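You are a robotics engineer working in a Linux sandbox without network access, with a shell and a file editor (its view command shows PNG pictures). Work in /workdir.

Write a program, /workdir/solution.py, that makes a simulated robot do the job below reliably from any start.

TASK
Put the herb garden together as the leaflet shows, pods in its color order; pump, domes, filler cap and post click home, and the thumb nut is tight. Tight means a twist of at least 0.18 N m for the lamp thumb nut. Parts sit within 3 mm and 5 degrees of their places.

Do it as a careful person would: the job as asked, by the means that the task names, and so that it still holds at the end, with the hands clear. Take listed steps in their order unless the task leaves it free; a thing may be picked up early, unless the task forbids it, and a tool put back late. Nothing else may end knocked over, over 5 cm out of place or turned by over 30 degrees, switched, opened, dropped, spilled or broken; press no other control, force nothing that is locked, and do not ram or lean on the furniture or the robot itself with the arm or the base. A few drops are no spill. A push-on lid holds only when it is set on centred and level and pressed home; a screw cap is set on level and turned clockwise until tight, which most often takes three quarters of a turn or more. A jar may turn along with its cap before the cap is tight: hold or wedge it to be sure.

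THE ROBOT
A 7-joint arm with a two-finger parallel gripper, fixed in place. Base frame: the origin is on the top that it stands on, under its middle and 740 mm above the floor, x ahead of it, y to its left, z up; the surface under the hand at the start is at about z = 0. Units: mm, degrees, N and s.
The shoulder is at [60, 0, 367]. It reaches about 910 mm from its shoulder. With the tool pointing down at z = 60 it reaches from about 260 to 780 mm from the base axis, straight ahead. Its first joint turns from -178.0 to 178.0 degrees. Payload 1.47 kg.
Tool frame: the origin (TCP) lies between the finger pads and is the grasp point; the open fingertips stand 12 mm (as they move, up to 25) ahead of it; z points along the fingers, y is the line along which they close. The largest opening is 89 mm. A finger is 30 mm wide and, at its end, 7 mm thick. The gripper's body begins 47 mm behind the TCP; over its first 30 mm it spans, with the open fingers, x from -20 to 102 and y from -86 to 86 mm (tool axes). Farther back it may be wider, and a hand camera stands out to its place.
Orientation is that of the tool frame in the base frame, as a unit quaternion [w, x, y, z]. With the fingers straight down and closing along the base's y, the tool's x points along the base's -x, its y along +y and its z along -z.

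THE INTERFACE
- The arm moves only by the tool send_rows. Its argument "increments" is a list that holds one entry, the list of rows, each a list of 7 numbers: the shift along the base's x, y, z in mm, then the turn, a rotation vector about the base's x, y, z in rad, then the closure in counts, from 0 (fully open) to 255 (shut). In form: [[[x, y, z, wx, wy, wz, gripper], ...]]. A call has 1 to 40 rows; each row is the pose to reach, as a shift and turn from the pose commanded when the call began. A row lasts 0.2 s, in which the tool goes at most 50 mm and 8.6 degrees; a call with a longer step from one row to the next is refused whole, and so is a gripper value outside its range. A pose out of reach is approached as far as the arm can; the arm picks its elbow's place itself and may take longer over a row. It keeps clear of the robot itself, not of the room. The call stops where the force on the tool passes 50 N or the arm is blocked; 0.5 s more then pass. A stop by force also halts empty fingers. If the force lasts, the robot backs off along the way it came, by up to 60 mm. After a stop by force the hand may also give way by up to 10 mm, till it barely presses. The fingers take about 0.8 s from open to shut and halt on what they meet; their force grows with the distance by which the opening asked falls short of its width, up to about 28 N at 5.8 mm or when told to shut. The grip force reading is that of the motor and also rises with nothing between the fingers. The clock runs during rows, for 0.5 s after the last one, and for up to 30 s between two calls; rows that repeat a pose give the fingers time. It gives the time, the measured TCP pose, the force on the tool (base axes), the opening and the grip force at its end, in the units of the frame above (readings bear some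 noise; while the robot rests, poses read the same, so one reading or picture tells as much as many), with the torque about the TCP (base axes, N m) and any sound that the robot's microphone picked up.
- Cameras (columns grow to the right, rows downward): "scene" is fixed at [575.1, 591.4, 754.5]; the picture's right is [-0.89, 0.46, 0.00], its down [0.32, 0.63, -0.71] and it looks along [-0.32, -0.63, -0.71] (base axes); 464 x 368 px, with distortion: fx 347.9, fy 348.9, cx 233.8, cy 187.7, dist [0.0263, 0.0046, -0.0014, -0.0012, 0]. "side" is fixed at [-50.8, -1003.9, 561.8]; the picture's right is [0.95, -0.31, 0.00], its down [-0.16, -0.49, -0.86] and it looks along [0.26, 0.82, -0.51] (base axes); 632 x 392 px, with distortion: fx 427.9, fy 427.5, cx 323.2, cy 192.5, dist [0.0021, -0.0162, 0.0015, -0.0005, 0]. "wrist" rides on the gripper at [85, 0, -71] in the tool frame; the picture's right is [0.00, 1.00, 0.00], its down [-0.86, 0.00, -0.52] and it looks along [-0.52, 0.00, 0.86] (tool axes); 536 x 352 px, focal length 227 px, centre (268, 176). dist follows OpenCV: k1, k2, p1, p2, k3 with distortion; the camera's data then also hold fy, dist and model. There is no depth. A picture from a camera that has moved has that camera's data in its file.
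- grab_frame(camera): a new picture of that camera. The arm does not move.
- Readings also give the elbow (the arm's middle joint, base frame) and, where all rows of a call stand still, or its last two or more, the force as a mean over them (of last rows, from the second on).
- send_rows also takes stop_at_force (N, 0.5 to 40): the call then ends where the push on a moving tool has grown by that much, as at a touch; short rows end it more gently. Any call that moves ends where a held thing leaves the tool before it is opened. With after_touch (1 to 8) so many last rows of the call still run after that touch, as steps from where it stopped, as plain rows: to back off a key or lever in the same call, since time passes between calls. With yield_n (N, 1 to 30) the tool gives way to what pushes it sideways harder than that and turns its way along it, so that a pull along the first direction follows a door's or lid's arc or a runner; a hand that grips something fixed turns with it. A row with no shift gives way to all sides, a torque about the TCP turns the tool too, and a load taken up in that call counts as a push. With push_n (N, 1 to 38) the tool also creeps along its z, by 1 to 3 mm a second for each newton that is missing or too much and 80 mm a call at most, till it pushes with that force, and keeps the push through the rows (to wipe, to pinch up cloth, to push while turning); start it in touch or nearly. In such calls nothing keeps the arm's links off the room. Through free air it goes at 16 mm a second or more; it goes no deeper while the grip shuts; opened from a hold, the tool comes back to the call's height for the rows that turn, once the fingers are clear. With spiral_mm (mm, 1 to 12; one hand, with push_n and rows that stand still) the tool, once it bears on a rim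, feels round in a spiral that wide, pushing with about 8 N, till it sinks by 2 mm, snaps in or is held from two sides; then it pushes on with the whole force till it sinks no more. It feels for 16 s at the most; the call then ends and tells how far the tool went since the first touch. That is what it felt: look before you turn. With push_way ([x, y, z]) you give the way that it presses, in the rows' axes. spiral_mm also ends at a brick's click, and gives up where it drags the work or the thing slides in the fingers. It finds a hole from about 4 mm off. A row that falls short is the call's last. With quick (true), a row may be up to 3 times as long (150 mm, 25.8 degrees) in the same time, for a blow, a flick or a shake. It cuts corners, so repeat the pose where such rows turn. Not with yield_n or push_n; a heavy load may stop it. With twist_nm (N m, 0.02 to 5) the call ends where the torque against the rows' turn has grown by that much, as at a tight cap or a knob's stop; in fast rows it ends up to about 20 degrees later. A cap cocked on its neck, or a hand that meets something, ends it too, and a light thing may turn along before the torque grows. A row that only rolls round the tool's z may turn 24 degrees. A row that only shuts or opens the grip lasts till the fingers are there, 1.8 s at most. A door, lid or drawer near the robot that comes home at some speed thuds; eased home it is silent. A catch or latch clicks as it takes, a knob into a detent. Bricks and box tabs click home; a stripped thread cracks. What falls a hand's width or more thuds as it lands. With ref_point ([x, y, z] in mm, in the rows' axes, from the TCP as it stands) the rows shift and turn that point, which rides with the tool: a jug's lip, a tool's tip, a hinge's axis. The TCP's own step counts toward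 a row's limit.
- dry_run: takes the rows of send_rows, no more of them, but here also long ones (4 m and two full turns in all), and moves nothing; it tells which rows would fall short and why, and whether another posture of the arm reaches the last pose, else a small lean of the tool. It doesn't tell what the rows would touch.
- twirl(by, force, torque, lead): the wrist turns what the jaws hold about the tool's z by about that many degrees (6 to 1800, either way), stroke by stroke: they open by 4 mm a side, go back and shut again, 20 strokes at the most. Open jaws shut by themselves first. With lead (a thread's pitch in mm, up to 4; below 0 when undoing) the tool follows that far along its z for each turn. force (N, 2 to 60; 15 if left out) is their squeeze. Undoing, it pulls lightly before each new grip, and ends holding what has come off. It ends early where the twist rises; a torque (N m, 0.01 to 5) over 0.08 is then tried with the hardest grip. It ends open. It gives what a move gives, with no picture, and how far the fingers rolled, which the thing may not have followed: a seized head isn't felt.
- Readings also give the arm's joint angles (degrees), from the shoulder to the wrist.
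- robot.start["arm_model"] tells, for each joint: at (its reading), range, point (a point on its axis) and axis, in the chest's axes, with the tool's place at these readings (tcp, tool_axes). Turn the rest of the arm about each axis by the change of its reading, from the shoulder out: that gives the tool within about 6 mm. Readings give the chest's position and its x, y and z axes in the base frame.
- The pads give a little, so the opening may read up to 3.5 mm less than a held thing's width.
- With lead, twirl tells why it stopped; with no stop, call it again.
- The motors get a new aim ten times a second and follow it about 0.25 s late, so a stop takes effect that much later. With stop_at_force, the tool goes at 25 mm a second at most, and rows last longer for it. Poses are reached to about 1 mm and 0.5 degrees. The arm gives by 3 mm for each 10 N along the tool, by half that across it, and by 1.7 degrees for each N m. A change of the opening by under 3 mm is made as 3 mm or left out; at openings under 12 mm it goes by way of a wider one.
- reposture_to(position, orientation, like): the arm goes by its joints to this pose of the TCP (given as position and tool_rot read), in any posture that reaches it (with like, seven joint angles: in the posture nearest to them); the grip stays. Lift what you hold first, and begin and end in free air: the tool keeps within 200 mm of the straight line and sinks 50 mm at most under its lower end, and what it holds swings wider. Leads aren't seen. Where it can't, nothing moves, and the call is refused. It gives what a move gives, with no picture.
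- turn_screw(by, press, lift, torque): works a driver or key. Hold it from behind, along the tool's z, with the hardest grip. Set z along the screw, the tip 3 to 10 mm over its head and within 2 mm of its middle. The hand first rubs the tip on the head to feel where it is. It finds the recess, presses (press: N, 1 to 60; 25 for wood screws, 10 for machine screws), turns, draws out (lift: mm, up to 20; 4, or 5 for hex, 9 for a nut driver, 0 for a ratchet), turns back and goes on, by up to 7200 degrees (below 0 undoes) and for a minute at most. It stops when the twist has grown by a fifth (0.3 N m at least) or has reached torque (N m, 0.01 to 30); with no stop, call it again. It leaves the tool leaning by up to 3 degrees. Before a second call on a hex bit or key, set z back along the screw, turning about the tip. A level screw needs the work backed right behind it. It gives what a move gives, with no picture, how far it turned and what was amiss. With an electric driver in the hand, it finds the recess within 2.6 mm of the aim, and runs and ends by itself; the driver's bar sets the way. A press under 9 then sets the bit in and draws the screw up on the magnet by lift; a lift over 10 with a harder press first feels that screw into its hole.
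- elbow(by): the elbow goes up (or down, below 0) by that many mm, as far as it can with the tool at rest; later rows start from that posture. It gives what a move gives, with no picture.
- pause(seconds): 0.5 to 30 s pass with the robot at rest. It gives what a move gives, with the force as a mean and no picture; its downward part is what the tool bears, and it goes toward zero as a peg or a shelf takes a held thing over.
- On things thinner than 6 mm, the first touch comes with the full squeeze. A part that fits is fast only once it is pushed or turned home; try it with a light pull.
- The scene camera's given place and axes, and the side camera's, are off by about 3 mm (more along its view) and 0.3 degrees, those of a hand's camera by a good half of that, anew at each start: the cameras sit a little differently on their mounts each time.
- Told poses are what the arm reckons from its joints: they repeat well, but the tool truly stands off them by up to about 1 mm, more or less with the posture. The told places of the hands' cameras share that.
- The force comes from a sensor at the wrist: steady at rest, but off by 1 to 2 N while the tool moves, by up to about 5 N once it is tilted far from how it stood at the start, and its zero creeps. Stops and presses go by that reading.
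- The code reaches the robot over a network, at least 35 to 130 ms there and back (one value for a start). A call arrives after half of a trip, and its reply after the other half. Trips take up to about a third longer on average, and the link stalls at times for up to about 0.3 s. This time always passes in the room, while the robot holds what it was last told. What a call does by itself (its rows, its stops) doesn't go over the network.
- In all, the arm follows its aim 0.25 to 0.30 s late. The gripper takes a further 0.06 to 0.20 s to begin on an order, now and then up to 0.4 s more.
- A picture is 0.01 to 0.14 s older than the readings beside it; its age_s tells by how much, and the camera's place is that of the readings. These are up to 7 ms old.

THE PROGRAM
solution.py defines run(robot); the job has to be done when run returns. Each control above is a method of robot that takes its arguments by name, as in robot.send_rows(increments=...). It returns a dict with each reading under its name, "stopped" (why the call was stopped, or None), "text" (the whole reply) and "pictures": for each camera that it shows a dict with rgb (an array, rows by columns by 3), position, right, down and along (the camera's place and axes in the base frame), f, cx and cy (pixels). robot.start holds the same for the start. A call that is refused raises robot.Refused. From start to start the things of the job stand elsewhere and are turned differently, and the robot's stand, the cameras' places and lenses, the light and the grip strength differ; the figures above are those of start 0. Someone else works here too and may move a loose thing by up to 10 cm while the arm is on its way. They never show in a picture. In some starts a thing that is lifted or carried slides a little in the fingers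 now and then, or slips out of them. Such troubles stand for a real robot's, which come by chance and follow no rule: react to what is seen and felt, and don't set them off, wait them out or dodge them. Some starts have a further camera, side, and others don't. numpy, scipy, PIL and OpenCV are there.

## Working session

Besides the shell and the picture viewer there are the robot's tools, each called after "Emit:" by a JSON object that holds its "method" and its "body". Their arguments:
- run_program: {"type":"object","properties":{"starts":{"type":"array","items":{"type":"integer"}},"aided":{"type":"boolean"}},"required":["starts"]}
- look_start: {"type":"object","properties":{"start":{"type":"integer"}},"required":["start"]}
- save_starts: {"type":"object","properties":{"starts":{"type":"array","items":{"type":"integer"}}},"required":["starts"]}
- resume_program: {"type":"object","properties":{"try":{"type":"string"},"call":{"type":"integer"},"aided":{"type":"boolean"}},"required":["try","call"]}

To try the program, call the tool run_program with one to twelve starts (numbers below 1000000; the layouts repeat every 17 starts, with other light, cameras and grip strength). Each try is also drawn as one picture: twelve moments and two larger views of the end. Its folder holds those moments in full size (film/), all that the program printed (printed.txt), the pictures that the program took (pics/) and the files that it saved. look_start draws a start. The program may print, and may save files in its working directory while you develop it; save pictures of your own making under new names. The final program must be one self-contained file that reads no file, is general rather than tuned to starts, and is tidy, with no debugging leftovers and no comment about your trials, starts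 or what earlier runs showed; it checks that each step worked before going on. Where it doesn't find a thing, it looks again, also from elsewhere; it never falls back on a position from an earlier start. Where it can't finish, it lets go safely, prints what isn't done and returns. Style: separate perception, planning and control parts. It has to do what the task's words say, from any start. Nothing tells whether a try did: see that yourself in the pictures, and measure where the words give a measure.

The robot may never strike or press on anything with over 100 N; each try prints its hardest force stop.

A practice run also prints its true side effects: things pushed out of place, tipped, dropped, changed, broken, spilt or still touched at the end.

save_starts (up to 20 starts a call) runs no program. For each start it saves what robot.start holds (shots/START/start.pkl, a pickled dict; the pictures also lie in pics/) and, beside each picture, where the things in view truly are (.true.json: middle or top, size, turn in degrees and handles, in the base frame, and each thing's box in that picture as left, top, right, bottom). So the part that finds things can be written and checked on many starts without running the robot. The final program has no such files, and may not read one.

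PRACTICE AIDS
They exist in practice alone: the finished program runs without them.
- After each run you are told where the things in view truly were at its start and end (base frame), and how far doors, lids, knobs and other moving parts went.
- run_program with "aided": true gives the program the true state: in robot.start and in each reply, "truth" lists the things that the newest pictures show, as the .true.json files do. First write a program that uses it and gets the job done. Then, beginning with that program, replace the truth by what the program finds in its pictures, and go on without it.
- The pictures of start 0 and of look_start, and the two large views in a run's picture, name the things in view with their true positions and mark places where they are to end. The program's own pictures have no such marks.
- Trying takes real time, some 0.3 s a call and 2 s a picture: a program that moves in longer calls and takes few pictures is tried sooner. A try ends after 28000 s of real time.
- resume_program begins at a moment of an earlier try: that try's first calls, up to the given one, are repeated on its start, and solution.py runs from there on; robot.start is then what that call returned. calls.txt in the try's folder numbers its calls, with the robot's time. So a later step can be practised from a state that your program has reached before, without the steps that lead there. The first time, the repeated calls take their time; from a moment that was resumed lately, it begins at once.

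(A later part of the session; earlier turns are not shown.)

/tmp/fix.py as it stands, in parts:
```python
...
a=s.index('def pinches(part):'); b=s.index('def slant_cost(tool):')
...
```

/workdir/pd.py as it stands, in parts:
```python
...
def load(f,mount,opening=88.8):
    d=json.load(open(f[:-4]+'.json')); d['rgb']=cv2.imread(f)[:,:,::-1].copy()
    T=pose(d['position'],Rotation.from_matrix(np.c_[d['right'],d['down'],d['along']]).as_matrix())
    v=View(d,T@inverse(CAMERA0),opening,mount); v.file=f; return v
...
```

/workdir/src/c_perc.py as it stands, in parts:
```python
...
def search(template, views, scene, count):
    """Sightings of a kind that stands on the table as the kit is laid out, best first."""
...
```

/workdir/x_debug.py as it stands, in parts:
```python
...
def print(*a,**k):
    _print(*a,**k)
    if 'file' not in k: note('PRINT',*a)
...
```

View /workdir/v/s.png

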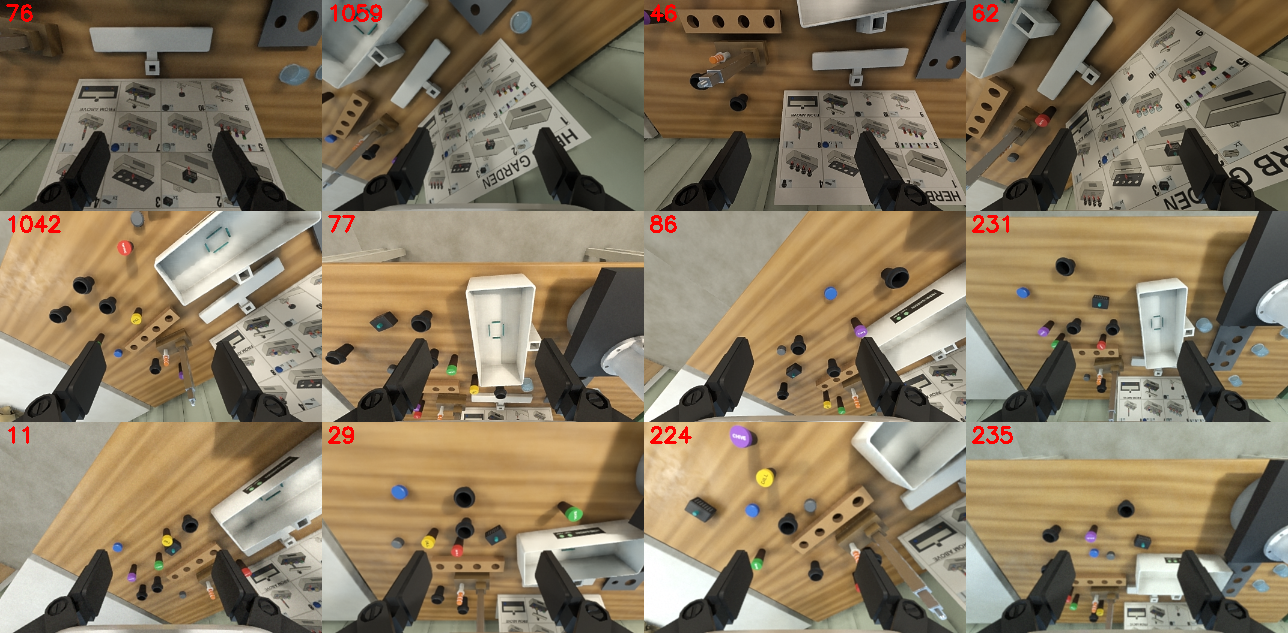

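```bash
cd /workdir && cat > t118.py <<'E'
import glob,cv2,numpy as np,os,re,json
def lev(f):
    px=cv2.imread(f)[::4,::4,::-1].reshape(-1,3).astype(np.float32)/255
    h,s,v=cv2.cvtColor(px[None],cv2.COLOR_RGB2HSV)[0].T; w=(h>15)&(h<50)&(s>.35)&(v>.2)
    im=cv2.imread(f)
    return np.median(px[w,1]) if w.sum()>50 else 0,px.mean(),im[-6:,200:330].mean()/255
for r in ('050_start239','050_start235','026_start34','048_start224','039_start76'):
    fs=sorted(glob.glob(f'runs/{r}/pics/*_wrist.png'),key=lambda f:int(os.path.basename(f).split('_')[0]))
    L=np.array([lev(f) for f in fs[:90]])
    print(r); 
    for j,n in enumerate(('wood','mean')): print(' ',n,' '.join('%d'%(100*x) for x in L[:,j]))
fs=sorted(glob.glob('runs/050_start239/pics/*_wrist.png'))
ims=[]
for k in (0,1,2,4,5,6,11,12,21,29,50,65):
    im=cv2.resize(cv2.imread(fs[k]),(322,211)); cv2.putText(im,str(k),(5,20),0,.7,(0,0,255),2); ims.append(im)
cv2.imwrite('v/s.png',np.vstack([np.hstack(ims[i:i+4]) for i in (0,4,8)]))
print(json.load(open(fs[5][:-4]+'.json')))
E
OMP_NUM_THREADS=1 timeout 550 python3 t118.py
```

```text
050_start239
  wood 51 67 54 53 55 57 69 74 78 77 78 71 61 56 58 65 63 50 60 70 80 62 55 48 50 54 75 65 47 50 45 49 43 47 57 61 65 74 63 56 54 54 73 69 60 60 61 74 65 50 51 52 78 72 61 54 55 58 65 78 76 78 76 72 68 69 69 58 64 70 62 53 51 44 76 74 70 75 57 61 61 75 81 63 63 61 60 67 64 75
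  mean 63 59 54 61 64 56 62 67 71 74 73 70 63 65 59 56 61 60 65 66 74 60 62 61 54 57 63 57 63 57 63 61 49 50 56 56 61 63 53 53 51 53 64 65 56 54 56 66 58 53 53 55 70 64 58 57 60 57 57 66 67 67 69 65 60 60 62 55 60 71 57 58 57 46 70 67 62 66 49 53 54 62 67 59 58 55 56 61 64 68
050_start235
  wood 58 54 58 50 38 44 45 50 53 59 50 36 43 48 52 48 45 31 60 52 34 40 40 36 28 39 41 48 58 60 49 48 47 54 54 37 39 39 55 58 35 40 38 38 37 45 41 47 44 42 43 47 44 54 54 37 36 35 40 44 55 57 49 49 44 45 49 45 49 49 39 39 39 50 45 44 45 45 50 47 41 50 51 52 37 45 46 46 43 44
  mean 51 48 51 47 40 43 42 42 43 46 46 42 45 49 50 48 44 46 52 43 42 46 44 39 30 39 41 44 50 51 39 38 38 48 45 37 38 39 46 49 33 38 37 33 32 38 37 41 44 41 36 36 37 50 50 39 38 37 37 39 43 46 38 43 39 39 45 41 43 42 39 39 39 46 42 42 43 43 40 41 42 47 46 41 40 47 47 47 41 38
026_start34
  wood 45 60 56 54 43 46 51 52 64 69 54 44 48 56 63 53 52 69 73 75 44 44 41 44 44 55 40 40 45 48 36 40 40 42 39 38 41 47 40 38 72 45 41 37 39 41 72 43 38 36 41 38 45 42 45
  mean 56 58 52 51 48 55 55 48 55 56 52 52 49 56 66 44 40 56 58 64 45 47 48 47 49 48 44 46 52 50 46 44 46 50 43 47 49 55 44 44 54 49 47 48 42 47 53 47 44 46 45 43 52 44 51
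048_start224
  wood 58 59 60 60 51 47 43 50 49 52 49 41 44 58 59 36 54 56 54 51 41 40 32 40 50 43 46 52 54 58 56 47 55 51 55 55 39 36 36 38 36 41 42 42 45 49 52 57 56 54 50 52 51 52 57 54 36 39 38 61 57 40 48 45 50 42 48 48 43 53 41 41 53 48 55 42 54 53 56 50 54 45 51 50 47 52 47 53 50 37
  mean 55 56 57 56 45 43 50 52 47 44 46 47 46 58 59 51 56 53 47 45 52 46 50 48 42 33 38 43 46 52 51 37 43 41 46 45 40 38 37 37 32 38 38 40 40 41 41 45 45 51 45 40 38 40 51 48 40 43 41 57 54 40 48 44 43 38 41 41 38 49 46 35 42 40 45 49 43 42 44 42 47 42 45 44 42 43 46 48 45 41
039_start76
  wood 28 38 38 34 31 32 36 34 36 41 36 31 32 33 41 39 34 29 30 31 25 32 30 35 40 36 37 38 44 44 39 40 41 29 32 28 46 42 32 33 30 38 38 32 32 31 33 33 30 30 31 36 36 31 35 30 34 31 38 38 35 41 38 32 30 32 33 34 39 38 38 38 38 26 25 26 36 34 30 31 33 35 34 32 33 34 38 36 33 34
  mean 31 35 33 32 33 33 35 29 29 32 34 34 34 34 40 34 29 34 31 27 25 31 31 32 33 33 33 35 39 36 34 34 35 27 31 27 40 35 29 29 27 31 30 30 29 29 29 29 25 25 27 36 33 27 31 26 30 29 31 31 28 37 34 30 27 29 32 30 32 31 32 34 34 26 25 26 30 31 28 29 30 33 32 33 33 34 33 33 33 32
{'position': [442.9, -75.2, 449.1], 'right': [-0.9653, 0.2612, 0.0019], 'down': [0.2574, 0.9498, 0.1776], 'along': [0.0446, 0.172, -0.9841], 'f': 227.1, 'cx': 268.0, 'cy': 176.0, 'age_s': 0.024}
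```

View /workdir/v/s.png

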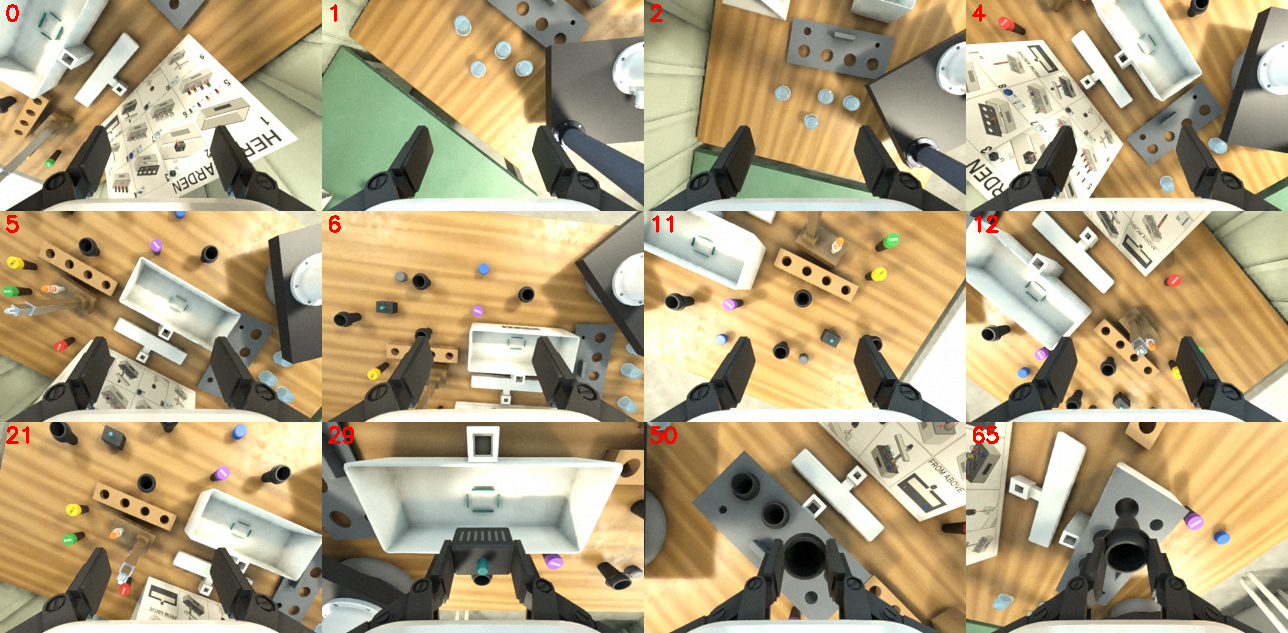

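```bash
cd /workdir && cat src/c_seek.py; sed -n 255,338p src/c_scene.py
```

```text
# ---- Finding a part however it has fallen -----------------------------------

class Clues:
    """Where one view shows some paints that the known things don't account for."""

    def __init__(self, view, scene, paints):
        self.view, self.eye, size = view, view.eye, view.open.shape
        pixels = np.indices(size)[::-1].reshape(2, -1).T
        rays = np.c_[(pixels - view.centre) / view.focal, np.ones(len(pixels))] @ view.camera[:3, :3].T
        over_table = scene.on_table(self.eye + rays * self.eye[2] / np.maximum(-rays[:, 2:], 1e-3)).reshape(size)
        known = np.where(over_table, view.fit_of(("lit wood",)), 1.0)
        self.depth = np.full(size, 1e4, np.float32)
        for thing in scene.blinds:
            points, coats = fine_skin(thing.kind)
            for coat in set(coats):
                spots, layer = carry(thing.pose, points[coats == coat]), np.full(size, 1e4, np.float32)
                np.minimum.at(layer, view.index(spots), np.linalg.norm(spots - self.eye, axis=1).astype(np.float32))
                layer = cv2.erode(layer, np.ones((5, 5), np.uint8))
                nearer = layer < self.depth
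                self.depth[nearer] = layer[nearer]
                known[nearer] = view.fit_of((IN_SHADE.get(coat, coat),))[nearer] if coat else 1.0
        each = np.array([view.fit_of((paint,)) * (1 - 0.7 * known) for paint in paints], np.float32)
        self.any = cv2.GaussianBlur(each.max(axis=0), (0, 0), 0.8)
        self.each = np.array([np.maximum(cv2.GaussianBlur(one, (0, 0), 0.8), 0.25 * self.any) for one in each])

    def sight(self, points):
        """The pixels that show the points, and which of the points nothing known hides."""
        index = self.view.index(points)
        return index, self.view.open[index] & (np.linalg.norm(points - self.eye, axis=-1) < self.depth[index] + 8)

    def around(self, corners):
        """How much of the paints shows just outside of the outlines of some sets of corners."""
        pixels, angles = self.view.project(corners), np.radians(np.arange(0, 360, 30))
        outermost = (pixels @ np.array([np.cos(angles), np.sin(angles)])).argmax(axis=1)
        starts = np.take_along_axis(pixels, outermost[..., None], axis=1)
        sides = np.roll(starts, -1, axis=1) - starts
        outside = starts + 2.5 * unit(sides[..., ::-1] * (1, -1))
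        ring = outside[:, :, None] + sides[:, :, None] * [[0.17], [0.5], [0.83]]
        ring = np.clip(ring + 0.5, 0, self.view.size - 1).astype(int)
        lengths = np.linalg.norm(sides, axis=2) + 1e-6
        return (self.any[ring[..., 1], ring[..., 0]].mean(axis=2) * lengths).sum(axis=1) / lengths.sum(axis=1)


class Seeker:
    """Seeks a kind at any pose, by laying its paints on the clues of some views."""

    def __init__(self, scene, kind, views):
        self.scene, self.kind, self.rng = scene, kind, np.random.default_rng(len(views))
        points, coats = fine_skin(kind)
        paints = sorted(set(coats) - {None})
        counts = np.array([np.sum(coats == paint) for paint in paints]) ** 0.5
        chosen = [self.rng.choice(np.flatnonzero(coats == paint), int(90 * count / counts.sum()))
                  for paint, count in zip(paints, counts)]
        self.coats = np.concatenate([np.full(len(some), number) for number, some in enumerate(chosen)])
        spots = points[np.concatenate(chosen)]
        self.normals = unit(np.transpose([kind.shape.distance(spots + step) - kind.shape.distance(spots - step)
                                          for step in np.eye(3)]))
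        self.spots = spots - kind.middle - 0.7 * self.normals
        outermost = {int((points @ way).argmax()) for way in self.rng.normal(size=(150, 3))}
        self.corners = points[sorted(outermost)] - kind.middle
        self.clues = [Clues(view, scene, paints) for view in views]

    def hot_spots(self, centre, radius):
        """Places within a radius of a centre at which the views agree on the paints, and how well they do."""
        step = float(np.clip(radius / 70, 4, 8))
        places = grid_of(np.multiply(centre, (1, 1, 0)), radius, step)
        places, found = places[self.scene.on_table(places)], []
        for height in np.arange(6, 200, 1.5 * step):
            points, fitting, shown = places + height * UP, 0.0, 0.4
            for clues in self.clues:
                index, free = clues.sight(points)
                fitting, shown = fitting + free * clues.any[index], shown + free
            found.append(np.c_[points, fitting / shown - height / 4000][fitting > 0.2 * shown])
        found = np.vstack(found)
        return found[:, :3], found[:, 3]

    def rate(self, turns, middles, clues):
        """How well the part fits the clues at each of some poses."""
        spots, corners = (middles[:, None] + points @ turns.transpose(0, 2, 1) for points in (self.spots, self.corners))
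        normals, total, weight = self.normals @ turns.transpose(0, 2, 1), 0.0, 0.3
        for clue in clues:
            index, free = clue.sight(spots)
            facing = np.clip(dot(normals, unit(clue.eye - middles)[:, None]) + 0.2, 0, 0.7)
            shares = facing * free / facing.sum(axis=1, keepdims=True)
            seen = shares.sum(axis=1)
            total = total + (shares * clue.each[(self.coats, *index)]).sum(axis=1) - 0.6 * seen * clue.around(corners)
            weight = weight + seen
        return total / weight + np.minimum(corners[:, :, 2].min(axis=1) + 1, 0) / 25

    def climb(self, places, clues, leaning):
        """Poses near some places, at a rest or else leaning, at which the part fits the clues; best first."""
        rng, kind, tries, climbers = self.rng, self.kind, 2500, 24
        resting = np.array([rest[:3, :3] for rest in kind.rests])[rng.integers(len(kind.rests), size=tries)]
        leans = leaning * rng.normal(size=(tries, 3)) * rng.choice((0.25, 0.6, 2.0), (tries, 1))
        yaws = rng.uniform(0, 2 * np.pi, (tries, 1)) * UP
        turns = (Rotation.from_rotvec(yaws) * Rotation.from_rotvec(leans)).as_matrix() @ resting
        handles = rng.choice(self.spots, tries) * rng.uniform(0, 1, (tries, 1))
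        middles = rng.choice(places, tries) - (turns @ handles[..., None])[..., 0]
        best = np.argsort(-self.rate(turns, middles, clues))[:climbers]
        turns, middles = turns[best], middles[best]
        for size in np.geomspace(max(6, kind.radius / 5), 0.7, 26):
            steps = size * rng.normal(size=(climbers, 9, 6)) * (rng.random((climbers, 9, 6)) < 0.5)
            steps[:, 0] = 0
            spins = Rotation.from_rotvec(steps[..., 3:].reshape(-1, 3) * (leaning, leaning, 1) * 1.6 / kind.radius)
            turns = spins.as_matrix() @ np.repeat(turns, 9, axis=0)
            middles = (middles[:, None] + steps[..., :3]).reshape(-1, 3)
            ratings = self.rate(turns, middles, clues)
            best = 9 * np.arange(climbers) + ratings.reshape(climbers, 9).argmax(axis=1)
            turns, middles = turns[best], middles[best]
        frames = []
        for number in np.argsort(-ratings[best]):
            frame = pose(middles[number], turns[number]) @ pose(-kind.middle)
            if not any(alike(kind, frame, other) for other in frames):
                frames.append(frame)
        return frames

    def judge(self, part, fit, clues, leaning):
        """A sighting, marked down if the part would float, sink into something, or lean on nothing."""
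        rooms = [nearness(part, thing) for thing in self.scene.blinds if not far_apart(part, thing)] + [20.0]
        floor = carry(part.pose, fine_skin(part.kind)[0])[:, 2].min()
        doubt = np.clip(abs(min(floor, *rooms)) - 3, 0, 10) / 30 + leaning * np.clip(min(rooms), 3, 12) / 60
        fit.support *= fit.count / (fit.count + 8 * len(clues))
        return Sighting(part, self.rate(part.pose[None, :3, :3], part.middle[None], clues)[0] - doubt, fit)

    def polish(self, frame, clues, leaning):
        """The sightings that come of laying a rough pose on the edges."""
        kind, views, others = self.kind, [clue.view for clue in clues], self.scene.blinds
        part = Thing(kind, frame)
        for doubt in (3.0, 1.5) if leaning else ():
            lean = min(np.degrees(1.3 * doubt / kind.radius), 2 * doubt)
            twist = 4 * doubt if kind is POST else lean * (kind.period > 0)
            fit = align([part], views, others, part.pose @ pose(kind.middle), (doubt, doubt, doubt, lean, lean, twist))
        found = [self.judge(part, fit, clues, True)] if leaning else []
        level = at_rest(part, self.scene)
        if level:
            found.append(self.judge(level, align([level], views, others, level_frame(level), level_doubt(level, 3, 4)),
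                                    clues, False))
        return found

    def sightings(self, centre, radius, count):
        """The best sighting at each of up to so many likely places within a radius of a centre; best first."""
        places, heats = self.hot_spots(centre, radius)
        found = []
        while len(found) < count and len(places):
            hottest = places[heats.argmax()]
            near = np.linalg.norm(places - hottest, axis=1) < self.kind.radius + 15
            clues = sorted((clue for clue in self.clues if clue.sight(hottest)[1]),
                           key=lambda clue: np.linalg.norm(clue.eye - hottest))[:4]
            options = [sighting for leaning in (False, True)
                       for frame in self.climb(places[near & (heats > 0.6 * heats.max())], clues, leaning)[:6]
                       for sighting in self.polish(frame, clues, leaning)]
            found.append(max(options, key=lambda sighting: sighting.score))
            places, heats = places[~near], heats[~near]
        return sorted(found, key=lambda sighting: -sighting.score)


def find_standing_post(scene, views, centre, radius):
    """Finds the post if it stands on the table, where its sides mirror the wood and only its top shows its paint."""
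    places, heats = Seeker(scene, POST, views).hot_spots(centre, radius)
    heats *= np.abs(places[:, 2] - 180) < 12
    for _ in range(3):
        if heats.any() and scene.lacking([POST]):
            near = np.linalg.norm(places - places[heats.argmax()], axis=1) < 30
            x, y, _ = places[near & (heats > 0.8 * heats.max())].mean(axis=0)
            support, post = best_of(POST, [upright(x, y, 0, yaw) for yaw in range(0, 90, 10)], views, scene.blinds)
            if support > 0.36 and all(nearness(post, thing) > -2 for thing in scene.blinds):
                scene.add(post)
            heats[near] = 0


def right_way_round(scene, part, views):
    """A fallen post looks much the same end for end; only its edges tell which way round it lies."""
    if part.kind is not POST or part.stands:
        return part
    frames = [part.pose @ pose(POST.middle + shift * UP, turn("x", flip)) @ pose(-POST.middle)
              for flip in (0, 180) for shift in (-13, 0, 13)]
    return best_of(POST, frames, views, scene.blinds)[1]


def far_apart(a, b):
    return np.linalg.norm(a.middle - b.middle) > a.kind.radius + b.kind.radius + 20


def alike(kind, a, b):
    """Whether two poses of a kind are much the same."""
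    middle = pose(kind.middle)
    error = inverse(a @ middle) @ b @ middle
    twist = wrap(yaw_of(error), kind.period) if kind.period else 0
    return np.linalg.norm(error[:3, 3]) < 3 and lean_of(error) < np.degrees(5 / kind.radius) and abs(twist) < 12


def at_rest(part, scene):
    """The part set level on what is under it, if it lies nearly as it would rest there; else None."""
    rest = part.kind.rests[part.rest]
    ups = [(rest @ spin)[2, :3] for spin in part.kind.spins]
    if part.kind.period == 0:
        ups = [np.r_[np.hypot(*rest[2, :2]) * unit(part.pose[2, :2]), rest[2, 2]]]
    tip = np.cross(part.pose[:3, :3] @ max(ups, key=lambda up: up @ part.pose[2, :3]), UP)
    if np.linalg.norm(tip) > min(0.2, 7 / part.kind.radius):
        return None
    centre = level_frame(part)
    level = Thing(part.kind, centre @ pose(rot=cv2.Rodrigues(tip)[0]) @ inverse(centre) @ part.pose)
    lowest = carry(level.pose, fine_skin(part.kind)[0])[:, 2].min()
    floors = [thing.pose[2, 3] + height for thing in scene.things if not far_apart(part, thing)
              for height in FLOORS.get(thing.kind, ())]
    drop = min((lowest - floor for floor in floors), key=abs)
    return Thing(part.kind, raised(level.pose, -drop)) if abs(drop) < 8 else None
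def measure_garden(scene, base, point, views, held=(), shift=4.0):
    """Measures the built-in parts as one, then the base that takes the next part at a point. Tells whether the views
    bear out where they are. More than the expected shift is believed only where it fits much better."""
    others = [*(thing for thing in scene.blinds if thing not in scene.built), *held]
    group, shoved = ([Thing(thing.kind, thing.pose) for thing in scene.built] for _ in range(2))
    fit = align(group, views, others, pose(point), (shift, shift, 0, 0, 0, shift / 3))
    wide = align(shoved, views, others, pose(point), (12, 12, 0, 0, 0, 4))
    if wide.count > 60 and wide.support > max(fit.support + 0.08, 0.4):
        fit, group = wide, shoved
    if fit.support < 0.25 or fit.count < 20:
        return fit.count < 20
    for thing, seen in zip(scene.built, group):
        thing.pose = seen.pose
    if base is not scene.built[0]:
        align([base], views, others + scene.built, pose(point), (1, 1, 0, 0, 0, 0.4 if base.kind is DECK else 0))
    return True


def locate_garden(scene, point, views):
    """Measures the garden near a point, and seeks it round about if it is not where it was."""
    if not measure_garden(scene, scene.built[0], point, views):
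        find_again(scene, scene.built, views)


def lies_amiss(scene, deck, views):
    """Whether the views show the deck aslant, or shifted against the tank, whose socket stands out from under it."""
    others = [thing for thing in scene.blinds if thing not in scene.built]
    leaning, tank = Thing(DECK, deck.pose), Thing(TANK, scene.built[0].pose)
    align([leaning], views, others, level_frame(deck), (2, 2, 4, 5, 2, 1))
    fit = align([tank], views, [deck, *others], deck.pose, (12, 4, 0, 0, 0, 0.5))
    offset = np.linalg.norm((tank.pose - deck.pose)[:2, 3]) if fit.support > 0.55 and fit.count > 15 else 0.0
    return lean_of(leaning.pose) > 2.2 or offset > 4


def seated(scene, part, views):
    """Whether the views show a built-in part in its seat."""
    locate_garden(scene, part.middle, views)
    if part.kind is DECK and lies_amiss(scene, part, views):
        return False
    return present(sight_again(scene, part, views, 2.0))


class Load:
    """A part in the fingers: the pose at which it was gripped, and its edges as the camera saw them then."""

    def __init__(self, part, grip, view, others):
        self.kind, self.grip, self.origin = part.kind, grip, part.pose
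        self.attempts = self.refusals = 0       # how often it was offered to its seat, and could not be set down
        self.in_hand = self.gripped = inverse(view.tool) @ part.pose
        self.gripped[1, 3] -= (self.gripped @ grip.frame)[1, 3]
        seen = self.thing(view.tool)
        align([seen], [view], others, self._pads(view), (1.5, 0.5, 1.5, 0.5, 1.5, 0.5))
        self.likeness = likeness_of(seen, view, others)

    @staticmethod
    def _pads(view):
        """A frame between the pads whose y is the closing line and whose z points up."""
        closing = view.tool[:3, 1]
        across = unit(np.cross(closing, UP))
        return pose(carry(view.tool, (0, 0, 12)), np.c_[across, closing, np.cross(across, closing)])

    def thing(self, tool):
        return Thing(self.kind, tool @ self.in_hand)

    def follow(self, views):
        """Takes in how the part has slid since it was gripped. The more it would have had to move, and the less
        that goes with its weight, the better the views have to show it."""
        pads, views = inverse(views[0].tool) @ self._pads(views[0]), [view.from_tool() for view in views]
        foot, offsets = self.gripped[:3, 3], carry(inverse(pads) @ self.gripped, self.kind.skin)
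        swing = np.degrees(1.5 / np.hypot(offsets[:, 0], offsets[:, 2]).max())
        guesses = [(0, 0, (0.8, 0.4, 0.8, 0.3, swing, 0.3))]
        guesses += [(sink, 0, (0.8, 0.5, 5, 2 * swing + 2, swing, 0.3)) for sink in (4, 12, 19)]
        guesses += [(sink, pivot, (3, 0.5, 6, 1.5, 7, 0.3)) for sink in (0, 10) for pivot in (0, -13, 13)]
        best, slide = 0.25, np.eye(4)
        for sink, pivot, doubt in guesses:
            seen = Thing(self.likeness, pads @ nudge((0, 0, -sink, 0, pivot, 0)) @ inverse(pads))
            support = align([seen], views, [], pads, doubt).support
            x, y, z = (carry(seen.pose, foot) - foot) @ pads[:3, :3]
            score = support - 0.025 * np.hypot(x, y) - max(0.02 * z, -0.005 * z)
            if score > best:
                best, slide = score, seen.pose
        ray = unit(pads[:3, 3] - views[0].eye)      # a small slide along this line hardly shows, and is left out
        doubtful = np.clip((slide @ pads - pads)[:3, 3] @ ray, -1.2, 1.2) * ray
        self.in_hand = shifted(slide, -doubtful) @ self.gripped
```

```bash
cd /workdir && f=runs/050_start238/log.txt; awk '/plan dome 1/{p=1} p' $f | grep -vE "swing|slide|feel True|cand" | cut -c1-210 | awk 'NR<=26'; echo ...; awk '/plan dome 1/{p=1} /plan dome 2/{p=0} p' $f | grep -vE "swing|feel True|cand" | cut -c1-210 | tail -14; echo; grep -E "top |plan dome" $f | cut -c1-90 | head -40
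```

```text
[ 876 1257] plan dome 1 ('1.9 tilt 22 at', [316.0, 333.0], '', 'lean 0')
[ 913 1281]   sight pic 101 dome m0.54 s0.65 n91 d [-0.2  0.4] 0.0
[ 922 1288]   grasp z27.6 F[-0.  0.  1.] w45.6 
[ 927 1297]   garden pic 104 True s0.35 n839 tank [ 2.  -1.9] -0.0 base [ 2.3 -1.8]
[ 942 1317]   feel False off [-0.4  0.3 15. ] z134.7 F[0. 1. 1.] w46.8 : the force on the
[ 947 1334]    reply None stopped in row 8: it sank and bears again, or is held from two sides; the commanded pose is now the measured one w 46.8 
[ 947 1334]   push 9 {'spiral_mm': 5} moved [  0.3   0.2 -11.3] z123.4 F[0. 1. 1.] w46.8 : it sank and bear
[ 952 1351]   bear 8.0 k15.7 moved [0.4 0.3 0. ] [[0,1,1],[-1,1,4],[0,1,4],[0,1,4],[0,0,7],[0,1,1]]
[ 955 1355]   garden pic 105 True s0.34 n435 tank [-0.9 -0.7] 0.2 base [-0.9 -0.7]
[ 955 1355]   sight pic 105 dome m0.96 s0.44 n67 d [-1.7 -0.4] 0.0
[ 955 1355]  press dome 1
[ 966 1369]   feel False off [ 0.7 -0.2  6.8] z162.5 F[0. 0. 1.] w0.0 : the force on the
[ 988 1431]   bear 40.0 k17.4 moved [0.4 0.2 0. ] [[0,0,1],[-1,0,4],[0,0,3],[0,1,6],[0,1,6],[0,0,6],[0,0,6],[0,-1,9],[0,0,9],[-1,1,12],[-1,1,12],[1,0,11],[-1,0,15],[-1,0,15],[-1,0,18],[0,1,17],[0,0,17],[0,1,20]
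[ 990 1433]   top 1.8 False
[ 990 1433] PRINT dome 1: the part does not click and stands 1.8 mm above its seat
[1020 1468]   grasp z129.7 F[0. 0. 0.] w46.8 
[1036 1489]   feel False off [ 0.2 -0.1  8.4] z32.9 F[0. 0. 0.] w46.8 : the force on the
[1052 1501]    refused it found no way there; nothing moved [ -67.  -28.    5.  143.   21.   77. -129.] [ -82.  -45.   13.  152.   24.   87. -138.]
[1055 1504]   garden pic 110 True s0.48 n1346 tank [-0.6  1.7] -0.3 base [-0.6  1.7]
[1055 1504]  look_for dome [390.  165.   18.4]
[1084 1537]  looked; lack []
[1084 1546] plan dome 1 ('2.0 tilt 22 at', [392.0, 166.0], '', 'lean 0')
[1100 1556]   sight pic 117 dome m0.62 s0.61 n91 d [1.5 0. ] 0.0
[1109 1562]   grasp z28.7 F[ 0.  0. -0.] w44.5 
[1115 1573]   garden pic 120 True s0.34 n1059 tank [ 1.9 -0.2] 0.0 base [ 2.1 -0.1]
[1130 1593]   feel False off [-0.3 -0.4 14.2] z140.9 F[0. 0. 0.] w45.2 : the force on the
...
[2747 4044]   grasp z27.2 F[ 0. -1.  1.] w45.6 
[2754 4054]   slide [ 0.9  0.1 -0.8] [ 0.1 -2.3 -0. ] s0.57 n118
[2754 4055]   garden pic 255 True s0.36 n893 tank [ 1.4 -0.9] 0.0 base [ 1.6 -0.9]
[2767 4073]   feel False off [ 0.9  0.4 14.7] z134.2 F[-0. -1.  1.] w46.8 : the force on the
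[2774 4100]    reply None stopped in row 8: it sank and bears again, or is held from two sides; the commanded pose is now the measured one w 46.8 
[2774 4100]   push 9 {'spiral_mm': 5} moved [ -2.2   4.5 -11. ] z123.2 F[ 0. -4.  1.] w46.8 : it sank and bear
[2780 4119]   bear 8.0 k14.7 moved [ 0.1 -0.3 -0.1] [[0,-4,1],[-1,-2,4],[-1,-3,4],[0,-3,4],[-2,-2,8],[-1,-2,1]]
[2783 4123]   garden pic 256 True s0.35 n427 tank [-0.6  0. ] -0.1 base [-0.6  0. ]
[2783 4123]   sight pic 256 dome m0.81 s0.34 n81 d [1.3 2.6] 0.0
[2783 4123]  press dome 1
[2795 4138]   feel False off [0.5 0.2 7.1] z163.1 F[-0. -1.  2.] w0.0 : the force on the
[2813 4191]    reply snap None w 0.0 
[2814 4194]   bear 40.0 k16.6 moved [ 0.  -0.2 -1.2] [[0,-1,2],[-1,-2,4],[-1,-2,4],[-1,-1,7],[-1,-1,7],[0,-3,8],[-2,-2,11],[-2,-2,11],[-1,-2,11],[-1,-2,13],[-1,-2,13],[-1,-2,13],[-2,-2,17],[-2,-2,17],[-1,-2,19]
[2815 4196]   top 0.9 True

[ 876 1257] plan dome 1 ('1.9 tilt 22 at', [316.0, 333.0], '', 'lean 0')
[ 990 1433]   top 1.8 False
[1084 1546] plan dome 1 ('2.0 tilt 22 at', [392.0, 166.0], '', 'lean 0')
[1182 1733]   top 1.9 False
[1273 1847] plan dome 1 ('2.0 tilt 22 at', [389.0, 164.0], '', 'lean 0')
[1364 2009]   top 2.1 False
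[1466 2137] plan dome 1 ('2.1 tilt 22 at', [388.0, 164.0], '', 'lean 0')
[1572 2344]   top 2.2 False
[1676 2472] plan dome 1 ('2.1 tilt 22 at', [388.0, 163.0], '', 'lean 0')
[1769 2630]   top 1.9 False
[1871 2754] plan dome 1 ('2.1 tilt 22 at', [392.0, 165.0], '', 'lean 0')
[1923 2814] plan dome 1 ('2.1 tilt 22 at', [375.0, 93.0], '', 'lean 0')
[2021 2978]   top 2.1 False
[2121 3099] plan dome 1 ('2.1 tilt 22 at', [387.0, 164.0], '', 'lean 0')
[2224 3295]   top 1.8 False
[2326 3423] plan dome 1 ('2.1 tilt 22 at', [388.0, 165.0], '', 'lean 0')
[2424 3604]   top 1.8 False
[2522 3727] plan dome 1 ('2.1 tilt 22 at', [391.0, 165.0], '', 'lean 0')
[2620 3903]   top 2.1 False
[2720 4026] plan dome 1 ('2.1 tilt 22 at', [390.0, 165.0], '', 'lean 0')
[2815 4196]   top 0.9 True
[2815 4222] plan dome 2 ('1.8 tilt 22 at', [437.0, 312.0], '', 'lean 0')
[2914 4375]   top 1.4 True
[2914 4390] plan dome 3 ('1.5 tilt 12 at', [205.0, 291.0], '', 'lean 0')
[2996 4524]   top 0.6 True
[2996 4528] plan dome 4 ('1.2 tilt 12 at', [112.0, 290.0], '', 'lean 0')
[3072 4665]   top 0.2 True
[3565 5473]   top 0.2 True
```

```bash
cd /workdir && python3 - <<'E'
import glob,re,numpy as np
rows=[]
for f in sorted(glob.glob('runs/04[258]_*/log.txt')+glob.glob('runs/050_*/log.txt')):
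    for l in open(f):
        m=re.search(r'bear ([\d.]+) k([\d.]+) moved \[(.*?)\] (\[\[.*\]\])',l)
        if m:
            F=np.array(eval(m.group(4)))[:-1,2] ; rows.append((f[5:17],float(m.group(1)),float(m.group(2)),F))
print(len(rows))
for r in rows:
    if len(r[3])>=13: print(r[0],r[1],r[2],len(r[3]),' '.join(map(str,r[3])))
import collections
d=collections.defaultdict(list)
for r in rows:
    if r[1]==40 and len(r[3])>=4: d[int(r[2]//2*2)].append(((r[3][-2]-r[3][0])/(len(r[3])-2),np.diff(r[3]).max(),r[3].max()))
for k in sorted(d): a=np.array(d[k]); print(k,len(a),'N/step',np.round(np.percentile(a[:,0],[0,50,100]),1),'max jump',a[:,1].max(),'max F',a[:,2].max())
E
f=runs/050_start231/log.txt; awk '/plan thumb nut/{p=1} p' $f | grep -vE "swing|cand" | cut -c1-130 | awk 'NR<=14 || NR>54' | head -40
```

```text
380
042_start200 40.0 8.5 13 3 6 5 8 11 12 12 15 18 20 20 21 23
042_start200 22.0 11.8 14 1 4 4 6 10 10 13 12 15 16 18 19 18 21
042_start200 40.0 13.4 19 1 3 3 6 6 9 9 11 12 14 14 18 16 16 20 20 22 22 22
042_start202 8.0 9.9 13 0 0 2 2 3 6 6 6 6 6 6 6 9
042_start203 40.0 11.0 19 2 3 5 6 9 9 11 13 13 15 15 18 17 20 23 23 24 24 24
042_start203 40.0 8.7 13 3 6 6 8 11 14 13 16 17 20 20 22 23
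042_start203 22.0 6.5 14 3 5 7 9 11 13 14 16 18 20 20 20 20 22
042_start203 40.0 6.5 14 3 5 6 8 11 11 15 16 18 20 22 23 25 24
042_start204 40.0 17.5 13 1 3 3 3 6 6 9 9 9 11 11 12 12
042_start204 40.0 15.6 14 1 3 3 5 5 5 8 8 10 10 10 12 12 13
042_start207 40.0 12.3 15 2 2 6 5 8 8 10 10 13 12 15 17 17 17 20
042_start207 40.0 8.7 13 3 3 4 7 10 12 12 14 17 18 17 20 20
045_start216 40.0 14.1 15 3 2 5 5 5 8 8 10 10 13 13 15 15 15 16
045_start216 40.0 5.5 13 2 4 7 8 10 11 15 16 18 21 23 24 26
045_start217 40.0 7.9 14 3 6 6 8 11 13 15 17 20 21 21 23 25 26
045_start218 40.0 8.7 15 3 3 6 8 11 12 12 14 17 20 19 21 23 26 26
045_start220 40.0 10.6 15 3 3 6 8 8 10 13 13 15 18 17 19 22 21 22
045_start220 40.0 10.3 16 3 3 5 8 8 11 13 12 14 17 17 19 21 21 23 24
045_start220 22.0 6.4 13 2 4 6 8 10 12 14 16 17 19 19 19 21
045_start220 40.0 6.4 13 2 4 6 7 9 11 12 15 17 19 21 22 23
045_start221 22.0 15.1 15 1 4 4 8 7 12 11 11 15 15 19 19 19 19 23
045_start221 40.0 16.9 16 0 4 4 4 7 8 14 13 13 17 17 17 22 22 22 23
045_start221 8.0 15.8 19 0 3 3 3 3 5 5 5 5 5 5 5 5 4 5 5 5 5 8
045_start221 40.0 17.6 22 0 3 3 5 5 5 9 9 9 12 12 12 15 14 17 17 17 19 18 19 20 21
045_start221 40.0 15.8 24 0 3 3 5 5 5 8 8 8 11 11 13 13 13 15 15 15 17 17 17 18 18 18 19
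045_start221 8.0 13.9 13 0 3 3 2 6 6 6 5 5 5 5 5 8
045_start221 40.0 15.8 24 0 2 3 3 5 5 8 8 7 10 10 13 12 12 14 14 14 17 17 17 18 18 19 20
045_start221 40.0 15.5 20 1 3 3 6 6 6 8 8 11 11 13 13 15 15 16 17 17 18 18 20
045_start221 40.0 10.3 15 2 2 4 7 6 10 12 11 13 16 16 18 20 21 20
048_start224 8.0 10.8 14 4 3 3 6 6 6 5 4 4 4 5 4 4 8
048_start224 40.0 12.1 15 3 3 6 6 8 8 11 13 13 16 16 16 17 18 20
048_start224 40.0 5.4 13 3 7 8 9 11 13 16 18 19 22 24 26 26
048_start225 40.0 12.7 18 2 4 6 6 9 10 12 12 14 17 17 20 19 21 22 23 24 22
048_start225 40.0 10.2 16 3 3 5 8 8 11 13 12 15 17 16 19 21 21 24 23
048_start225 22.0 6.2 14 3 5 7 9 11 13 15 16 18 18 20 20 20 20
048_start227 40.0 12.6 13 3 3 6 6 9 9 11 11 13 13 14 14 16
048_start228 40.0 11.9 14 3 3 5 5 8 8 11 11 13 14 15 15 16 18
048_start228 40.0 10.3 13 3 3 6 8 8 10 13 12 14 17 16 19 19
048_start234 40.0 8.4 13 3 5 4 7 9 12 11 14 17 18 18 20 21
048_start234 40.0 7.7 14 3 5 7 7 10 12 14 16 19 20 20 22 25 25
048_start234 22.0 11.8 15 0 3 6 6 8 8 12 16 16 18 18 18 17 17 20
048_start234 40.0 13.1 19 0 2 2 5 5 8 8 11 10 14 14 16 16 19 19 19 20 21 22
050_start231 40.0 7.1 13 3 5 8 10 12 15 16 19 21 23 23 25 27
050_start231 22.0 9.8 16 1 3 5 5 8 10 10 13 15 15 17 19 19 19 19 21
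050_start231 40.0 10.0 22 2 3 5 6 6 8 10 10 12 13 13 15 17 17 18 20 22 22 24 25 25 27
050_start233 40.0 13.8 19 3 4 4 7 6 9 9 12 12 14 14 16 16 16 18 18 20 20 22
050_start233 40.0 8.6 13 4 4 6 9 12 14 14 15 18 20 20 22 22
050_start236 40.0 10.3 16 1 3 6 8 8 10 13 13 15 18 18 20 22 22 24 25
050_start237 22.0 6.4 13 2 4 6 8 10 12 14 15 17 19 19 19 21
050_start237 40.0 6.5 13 3 4 6 8 10 11 13 14 16 18 21 23 25
050_start238 40.0 17.4 24 1 4 3 6 6 6 6 9 9 12 12 11 15 15 18 17 17 20 20 19 20 22 25 25
050_start238 40.0 16.8 24 1 3 3 3 6 6 9 9 8 11 11 11 14 14 16 16 16 17 18 18 19 20 20 20
050_start238 40.0 17.3 24 1 3 3 6 6 6 9 9 9 12 12 11 15 15 17 17 17 20 20 22 23 23 25 26
050_start238 40.0 17.0 24 0 4 4 6 6 6 10 10 10 12 12 12 15 15 17 17 17 20 19 19 22 22 24 24
050_start238 40.0 16.8 24 0 3 3 3 6 6 9 9 9 12 12 12 15 15 18 17 17 20 20 20 21 23 22 24
050_start238 40.0 16.7 24 1 3 2 5 5 6 8 8 8 11 11 11 14 14 13 16 16 19 19 19 21 21 23 22
050_start238 8.0 14.7 14 0 3 3 6 6 6 6 6 6 6 6 6 6 9
050_start238 40.0 16.8 24 0 3 2 2 5 5 8 8 8 11 11 11 13 13 16 16 16 18 18 18 20 20 21 22
050_start238 40.0 17.8 24 1 2 3 6 6 6 9 8 8 11 11 11 14 14 14 17 17 19 19 18 21 21 21 22
050_start238 40.0 17.0 24 1 3 3 6 6 6 10 9 9 11 12 14 15 15 17 18 17 20 20 20 22 23 25 25
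050_start238 40.0 16.6 21 2 4 4 7 7 8 11 11 11 13 13 13 17 17 19 19 19 23 23 22 24
050_start238 40.0 16.1 16 1 4 3 3 7 6 8 8 8 10 11 11 12 13 12 14
2 17 N/step [2.7 4.  5.5] max jump 7.0 max F 28.0
4 47 N/step [2.  3.  3.8] max jump 6.0 max F 32.0
6 46 N/step [1.7 2.1 3. ] max jump 6.0 max F 30.0
8 16 N/step [1.5 1.6 2. ] max jump 3.0 max F 26.0
10 16 N/step [1.  1.4 1.7] max jump 4.0 max F 27.0
12 7 N/step [1.  1.2 1.4] max jump 4.0 max F 24.0
14 5 N/step [0.8 0.9 0.9] max jump 3.0 max F 20.0
16 14 N/step [0.8 1.  1.6] max jump 6.0 max F 26.0
[1098 1672] plan thumb nut ('1.1 tilt 12 at', [510.0, -604.0], 'stage lean 0', 'lean 0')
[1106 1679]   sight pic 109 thumb nut m0.71 s0.62 n87 d [-0.8  0.5] 0.0
[1112 1683]   feel True off [ 0.1 -0.3 -1.2] z32.6 F[-0.  0.  0.] w46.8 
[1115 1686]   grasp z34.4 F[-0.  0.  0.] w29.6 
[1126 1701]   slide [ 0.6 -0.2 -0.3] [-0.1  0.1 -0. ] s0.67 n119
[1131 1708]   feel True off [-0.7  0.   0.1] z54.8 F[0. 0. 0.] w29.6 
[1136 1713]   feel False off [-0.1  0.   7.3] z34.0 F[-0.  0.  1.] w29.6 : the force on the
[1139 1717] plan thumb nut ('0.7 tilt 0 at', [180.0, -480.0], '', 'lean 0')
[1143 1720]   sight pic 113 thumb nut m0.64 s0.67 n89 d [-1.3  0.1] 0.0
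[1148 1724]   feel True off [ 0.5 -0.3 -0.3] z28.4 F[-0.  0.  0.] w46.4 
[1151 1727]   grasp z28.4 F[-0.  0.  0.] w29.6 
[1158 1738]   slide [0.1 0.7 0.6] [ 0.2 -0.1  0. ] s0.65 n110
[1158 1739]   garden pic 116 True s0.71 n341 tank [ 0.5 -0.1] -0.1 base [ 0.4 -0.3]
[1165 1746]   feel True off [ 0.6 -0.3 -0.1] z286.5 F[-0.  0.  0.] w29.6 
[1345 2145]   feel False off [-0.5 -0.2 13.5] z281.6 F[-0.  0.  1.] w29.2 : the force on the
[1349 2154]   feel False off [ 0.8  0.2 13.4] z281.5 F[-0.  0.  1.] w29.2 : the force on the
[1353 2163]   feel False off [-0.1 -0.2 13.4] z281.5 F[-0.  0.  1.] w29.2 : the force on the
[1357 2173]   feel False off [ 0.  -0.3 13.5] z281.6 F[-0.  0.  0.] w29.2 : the force on the
[1362 2182]   feel False off [ 0.2  0.3 13.4] z281.5 F[-0.  0.  0.] w29.2 : the force on the
[1366 2192]   feel False off [-0.1 -0.1 13.4] z281.5 F[-0.  0.  0.] w29.2 : the force on the
[1372 2205]   feel False off [ 0.4 -0.4 13.4] z281.5 F[-0.  0.  1.] w29.2 : the force on the
[1372 2205] PRINT thumb nut: the nut does not go onto the stud
[1375 2210]    refused it found no way there; nothing moved [-85. -50.  17. 147.  13.  82.  51.] [ -83.  -51.   18.  159.   15.   
[1383 2222]   slide [ 0.4 -0.6  0.2] [-0.3  0.1  0. ] s0.77 n102
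[1383 2224]   garden pic 118 True s0.59 n690 tank [ 0.4 -0.3] 0.2 base [-0.7 -0.8]
[1390 2231]   feel True off [-0.1 -0.1  0.1] z287.1 F[-0.  0. -0.] w29.2 
[1395 2243]   feel False off [ 0.4  0.2 10. ] z278.5 F[-0.  0.  1.] w29.2 : the force on the
[1397 2251]   push 4 {} moved [ 0.1  0.  -0.1] z278.4 F[-1.  2.  5.] w29.2 
[1455 2351]   twirl z275.0 F[-0.  0.  0.] w44.4  [-98. -56.  33. 162.  29.  70.  38.] 720.0 [-0.04, -0.04, 0.0]
[1510 2460]   twirl z272.1 F[0. 0. 0.] w44.4  [-89. -52.  26. 164.  22.  66.  47.] 720.0 [-0.04, 0.0, 0.01]
[1573 2588]   twirl z270.0 F[-0.  0.  0.] w44.4  [-119.  -71.   49.  160.   46.   84.  175.] 690.0 [-0.03, 0.0, 0.01]
[1576 2591]    refused it found no way there; nothing moved [-131.  -77.   42.  150.   42.   99.  169.] [ -83.  -51.   16.  153.  
[1597 2611]   feel False off [ 0.2 -0.4  4.6] z289.2 F[-0.  0.  0.] w0.0 : the force on the
[1599 2614]   top -0.4 False
[1600 2616]    refused it found no way there; nothing moved [ -84.  -52.   17.  153.   13.   78. -129.] [ -83.  -51.   16.  154.  
[1611 2623]   feel True off [0.  0.7 0.5] z272.5 F[-0.  0.  0.] w46.0 
[1632 2666]    reply None the twist at the wrist rose to the torque asked for w 45.6 
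[1632 2666]   twirl z272.6 F[-0.  0.  0.] w45.6  wrist rose to the [-103.  -58.   38.  162.   32.   72.  -97.] 30.0 [0.0, -0.02, 0
[1645 2681]   feel False off [ 0.2 -0.6  4.5] z289.1 F[-0.  0.  0.] w0.0 : the force on the
[1647 2684]   top -0.5 True
```

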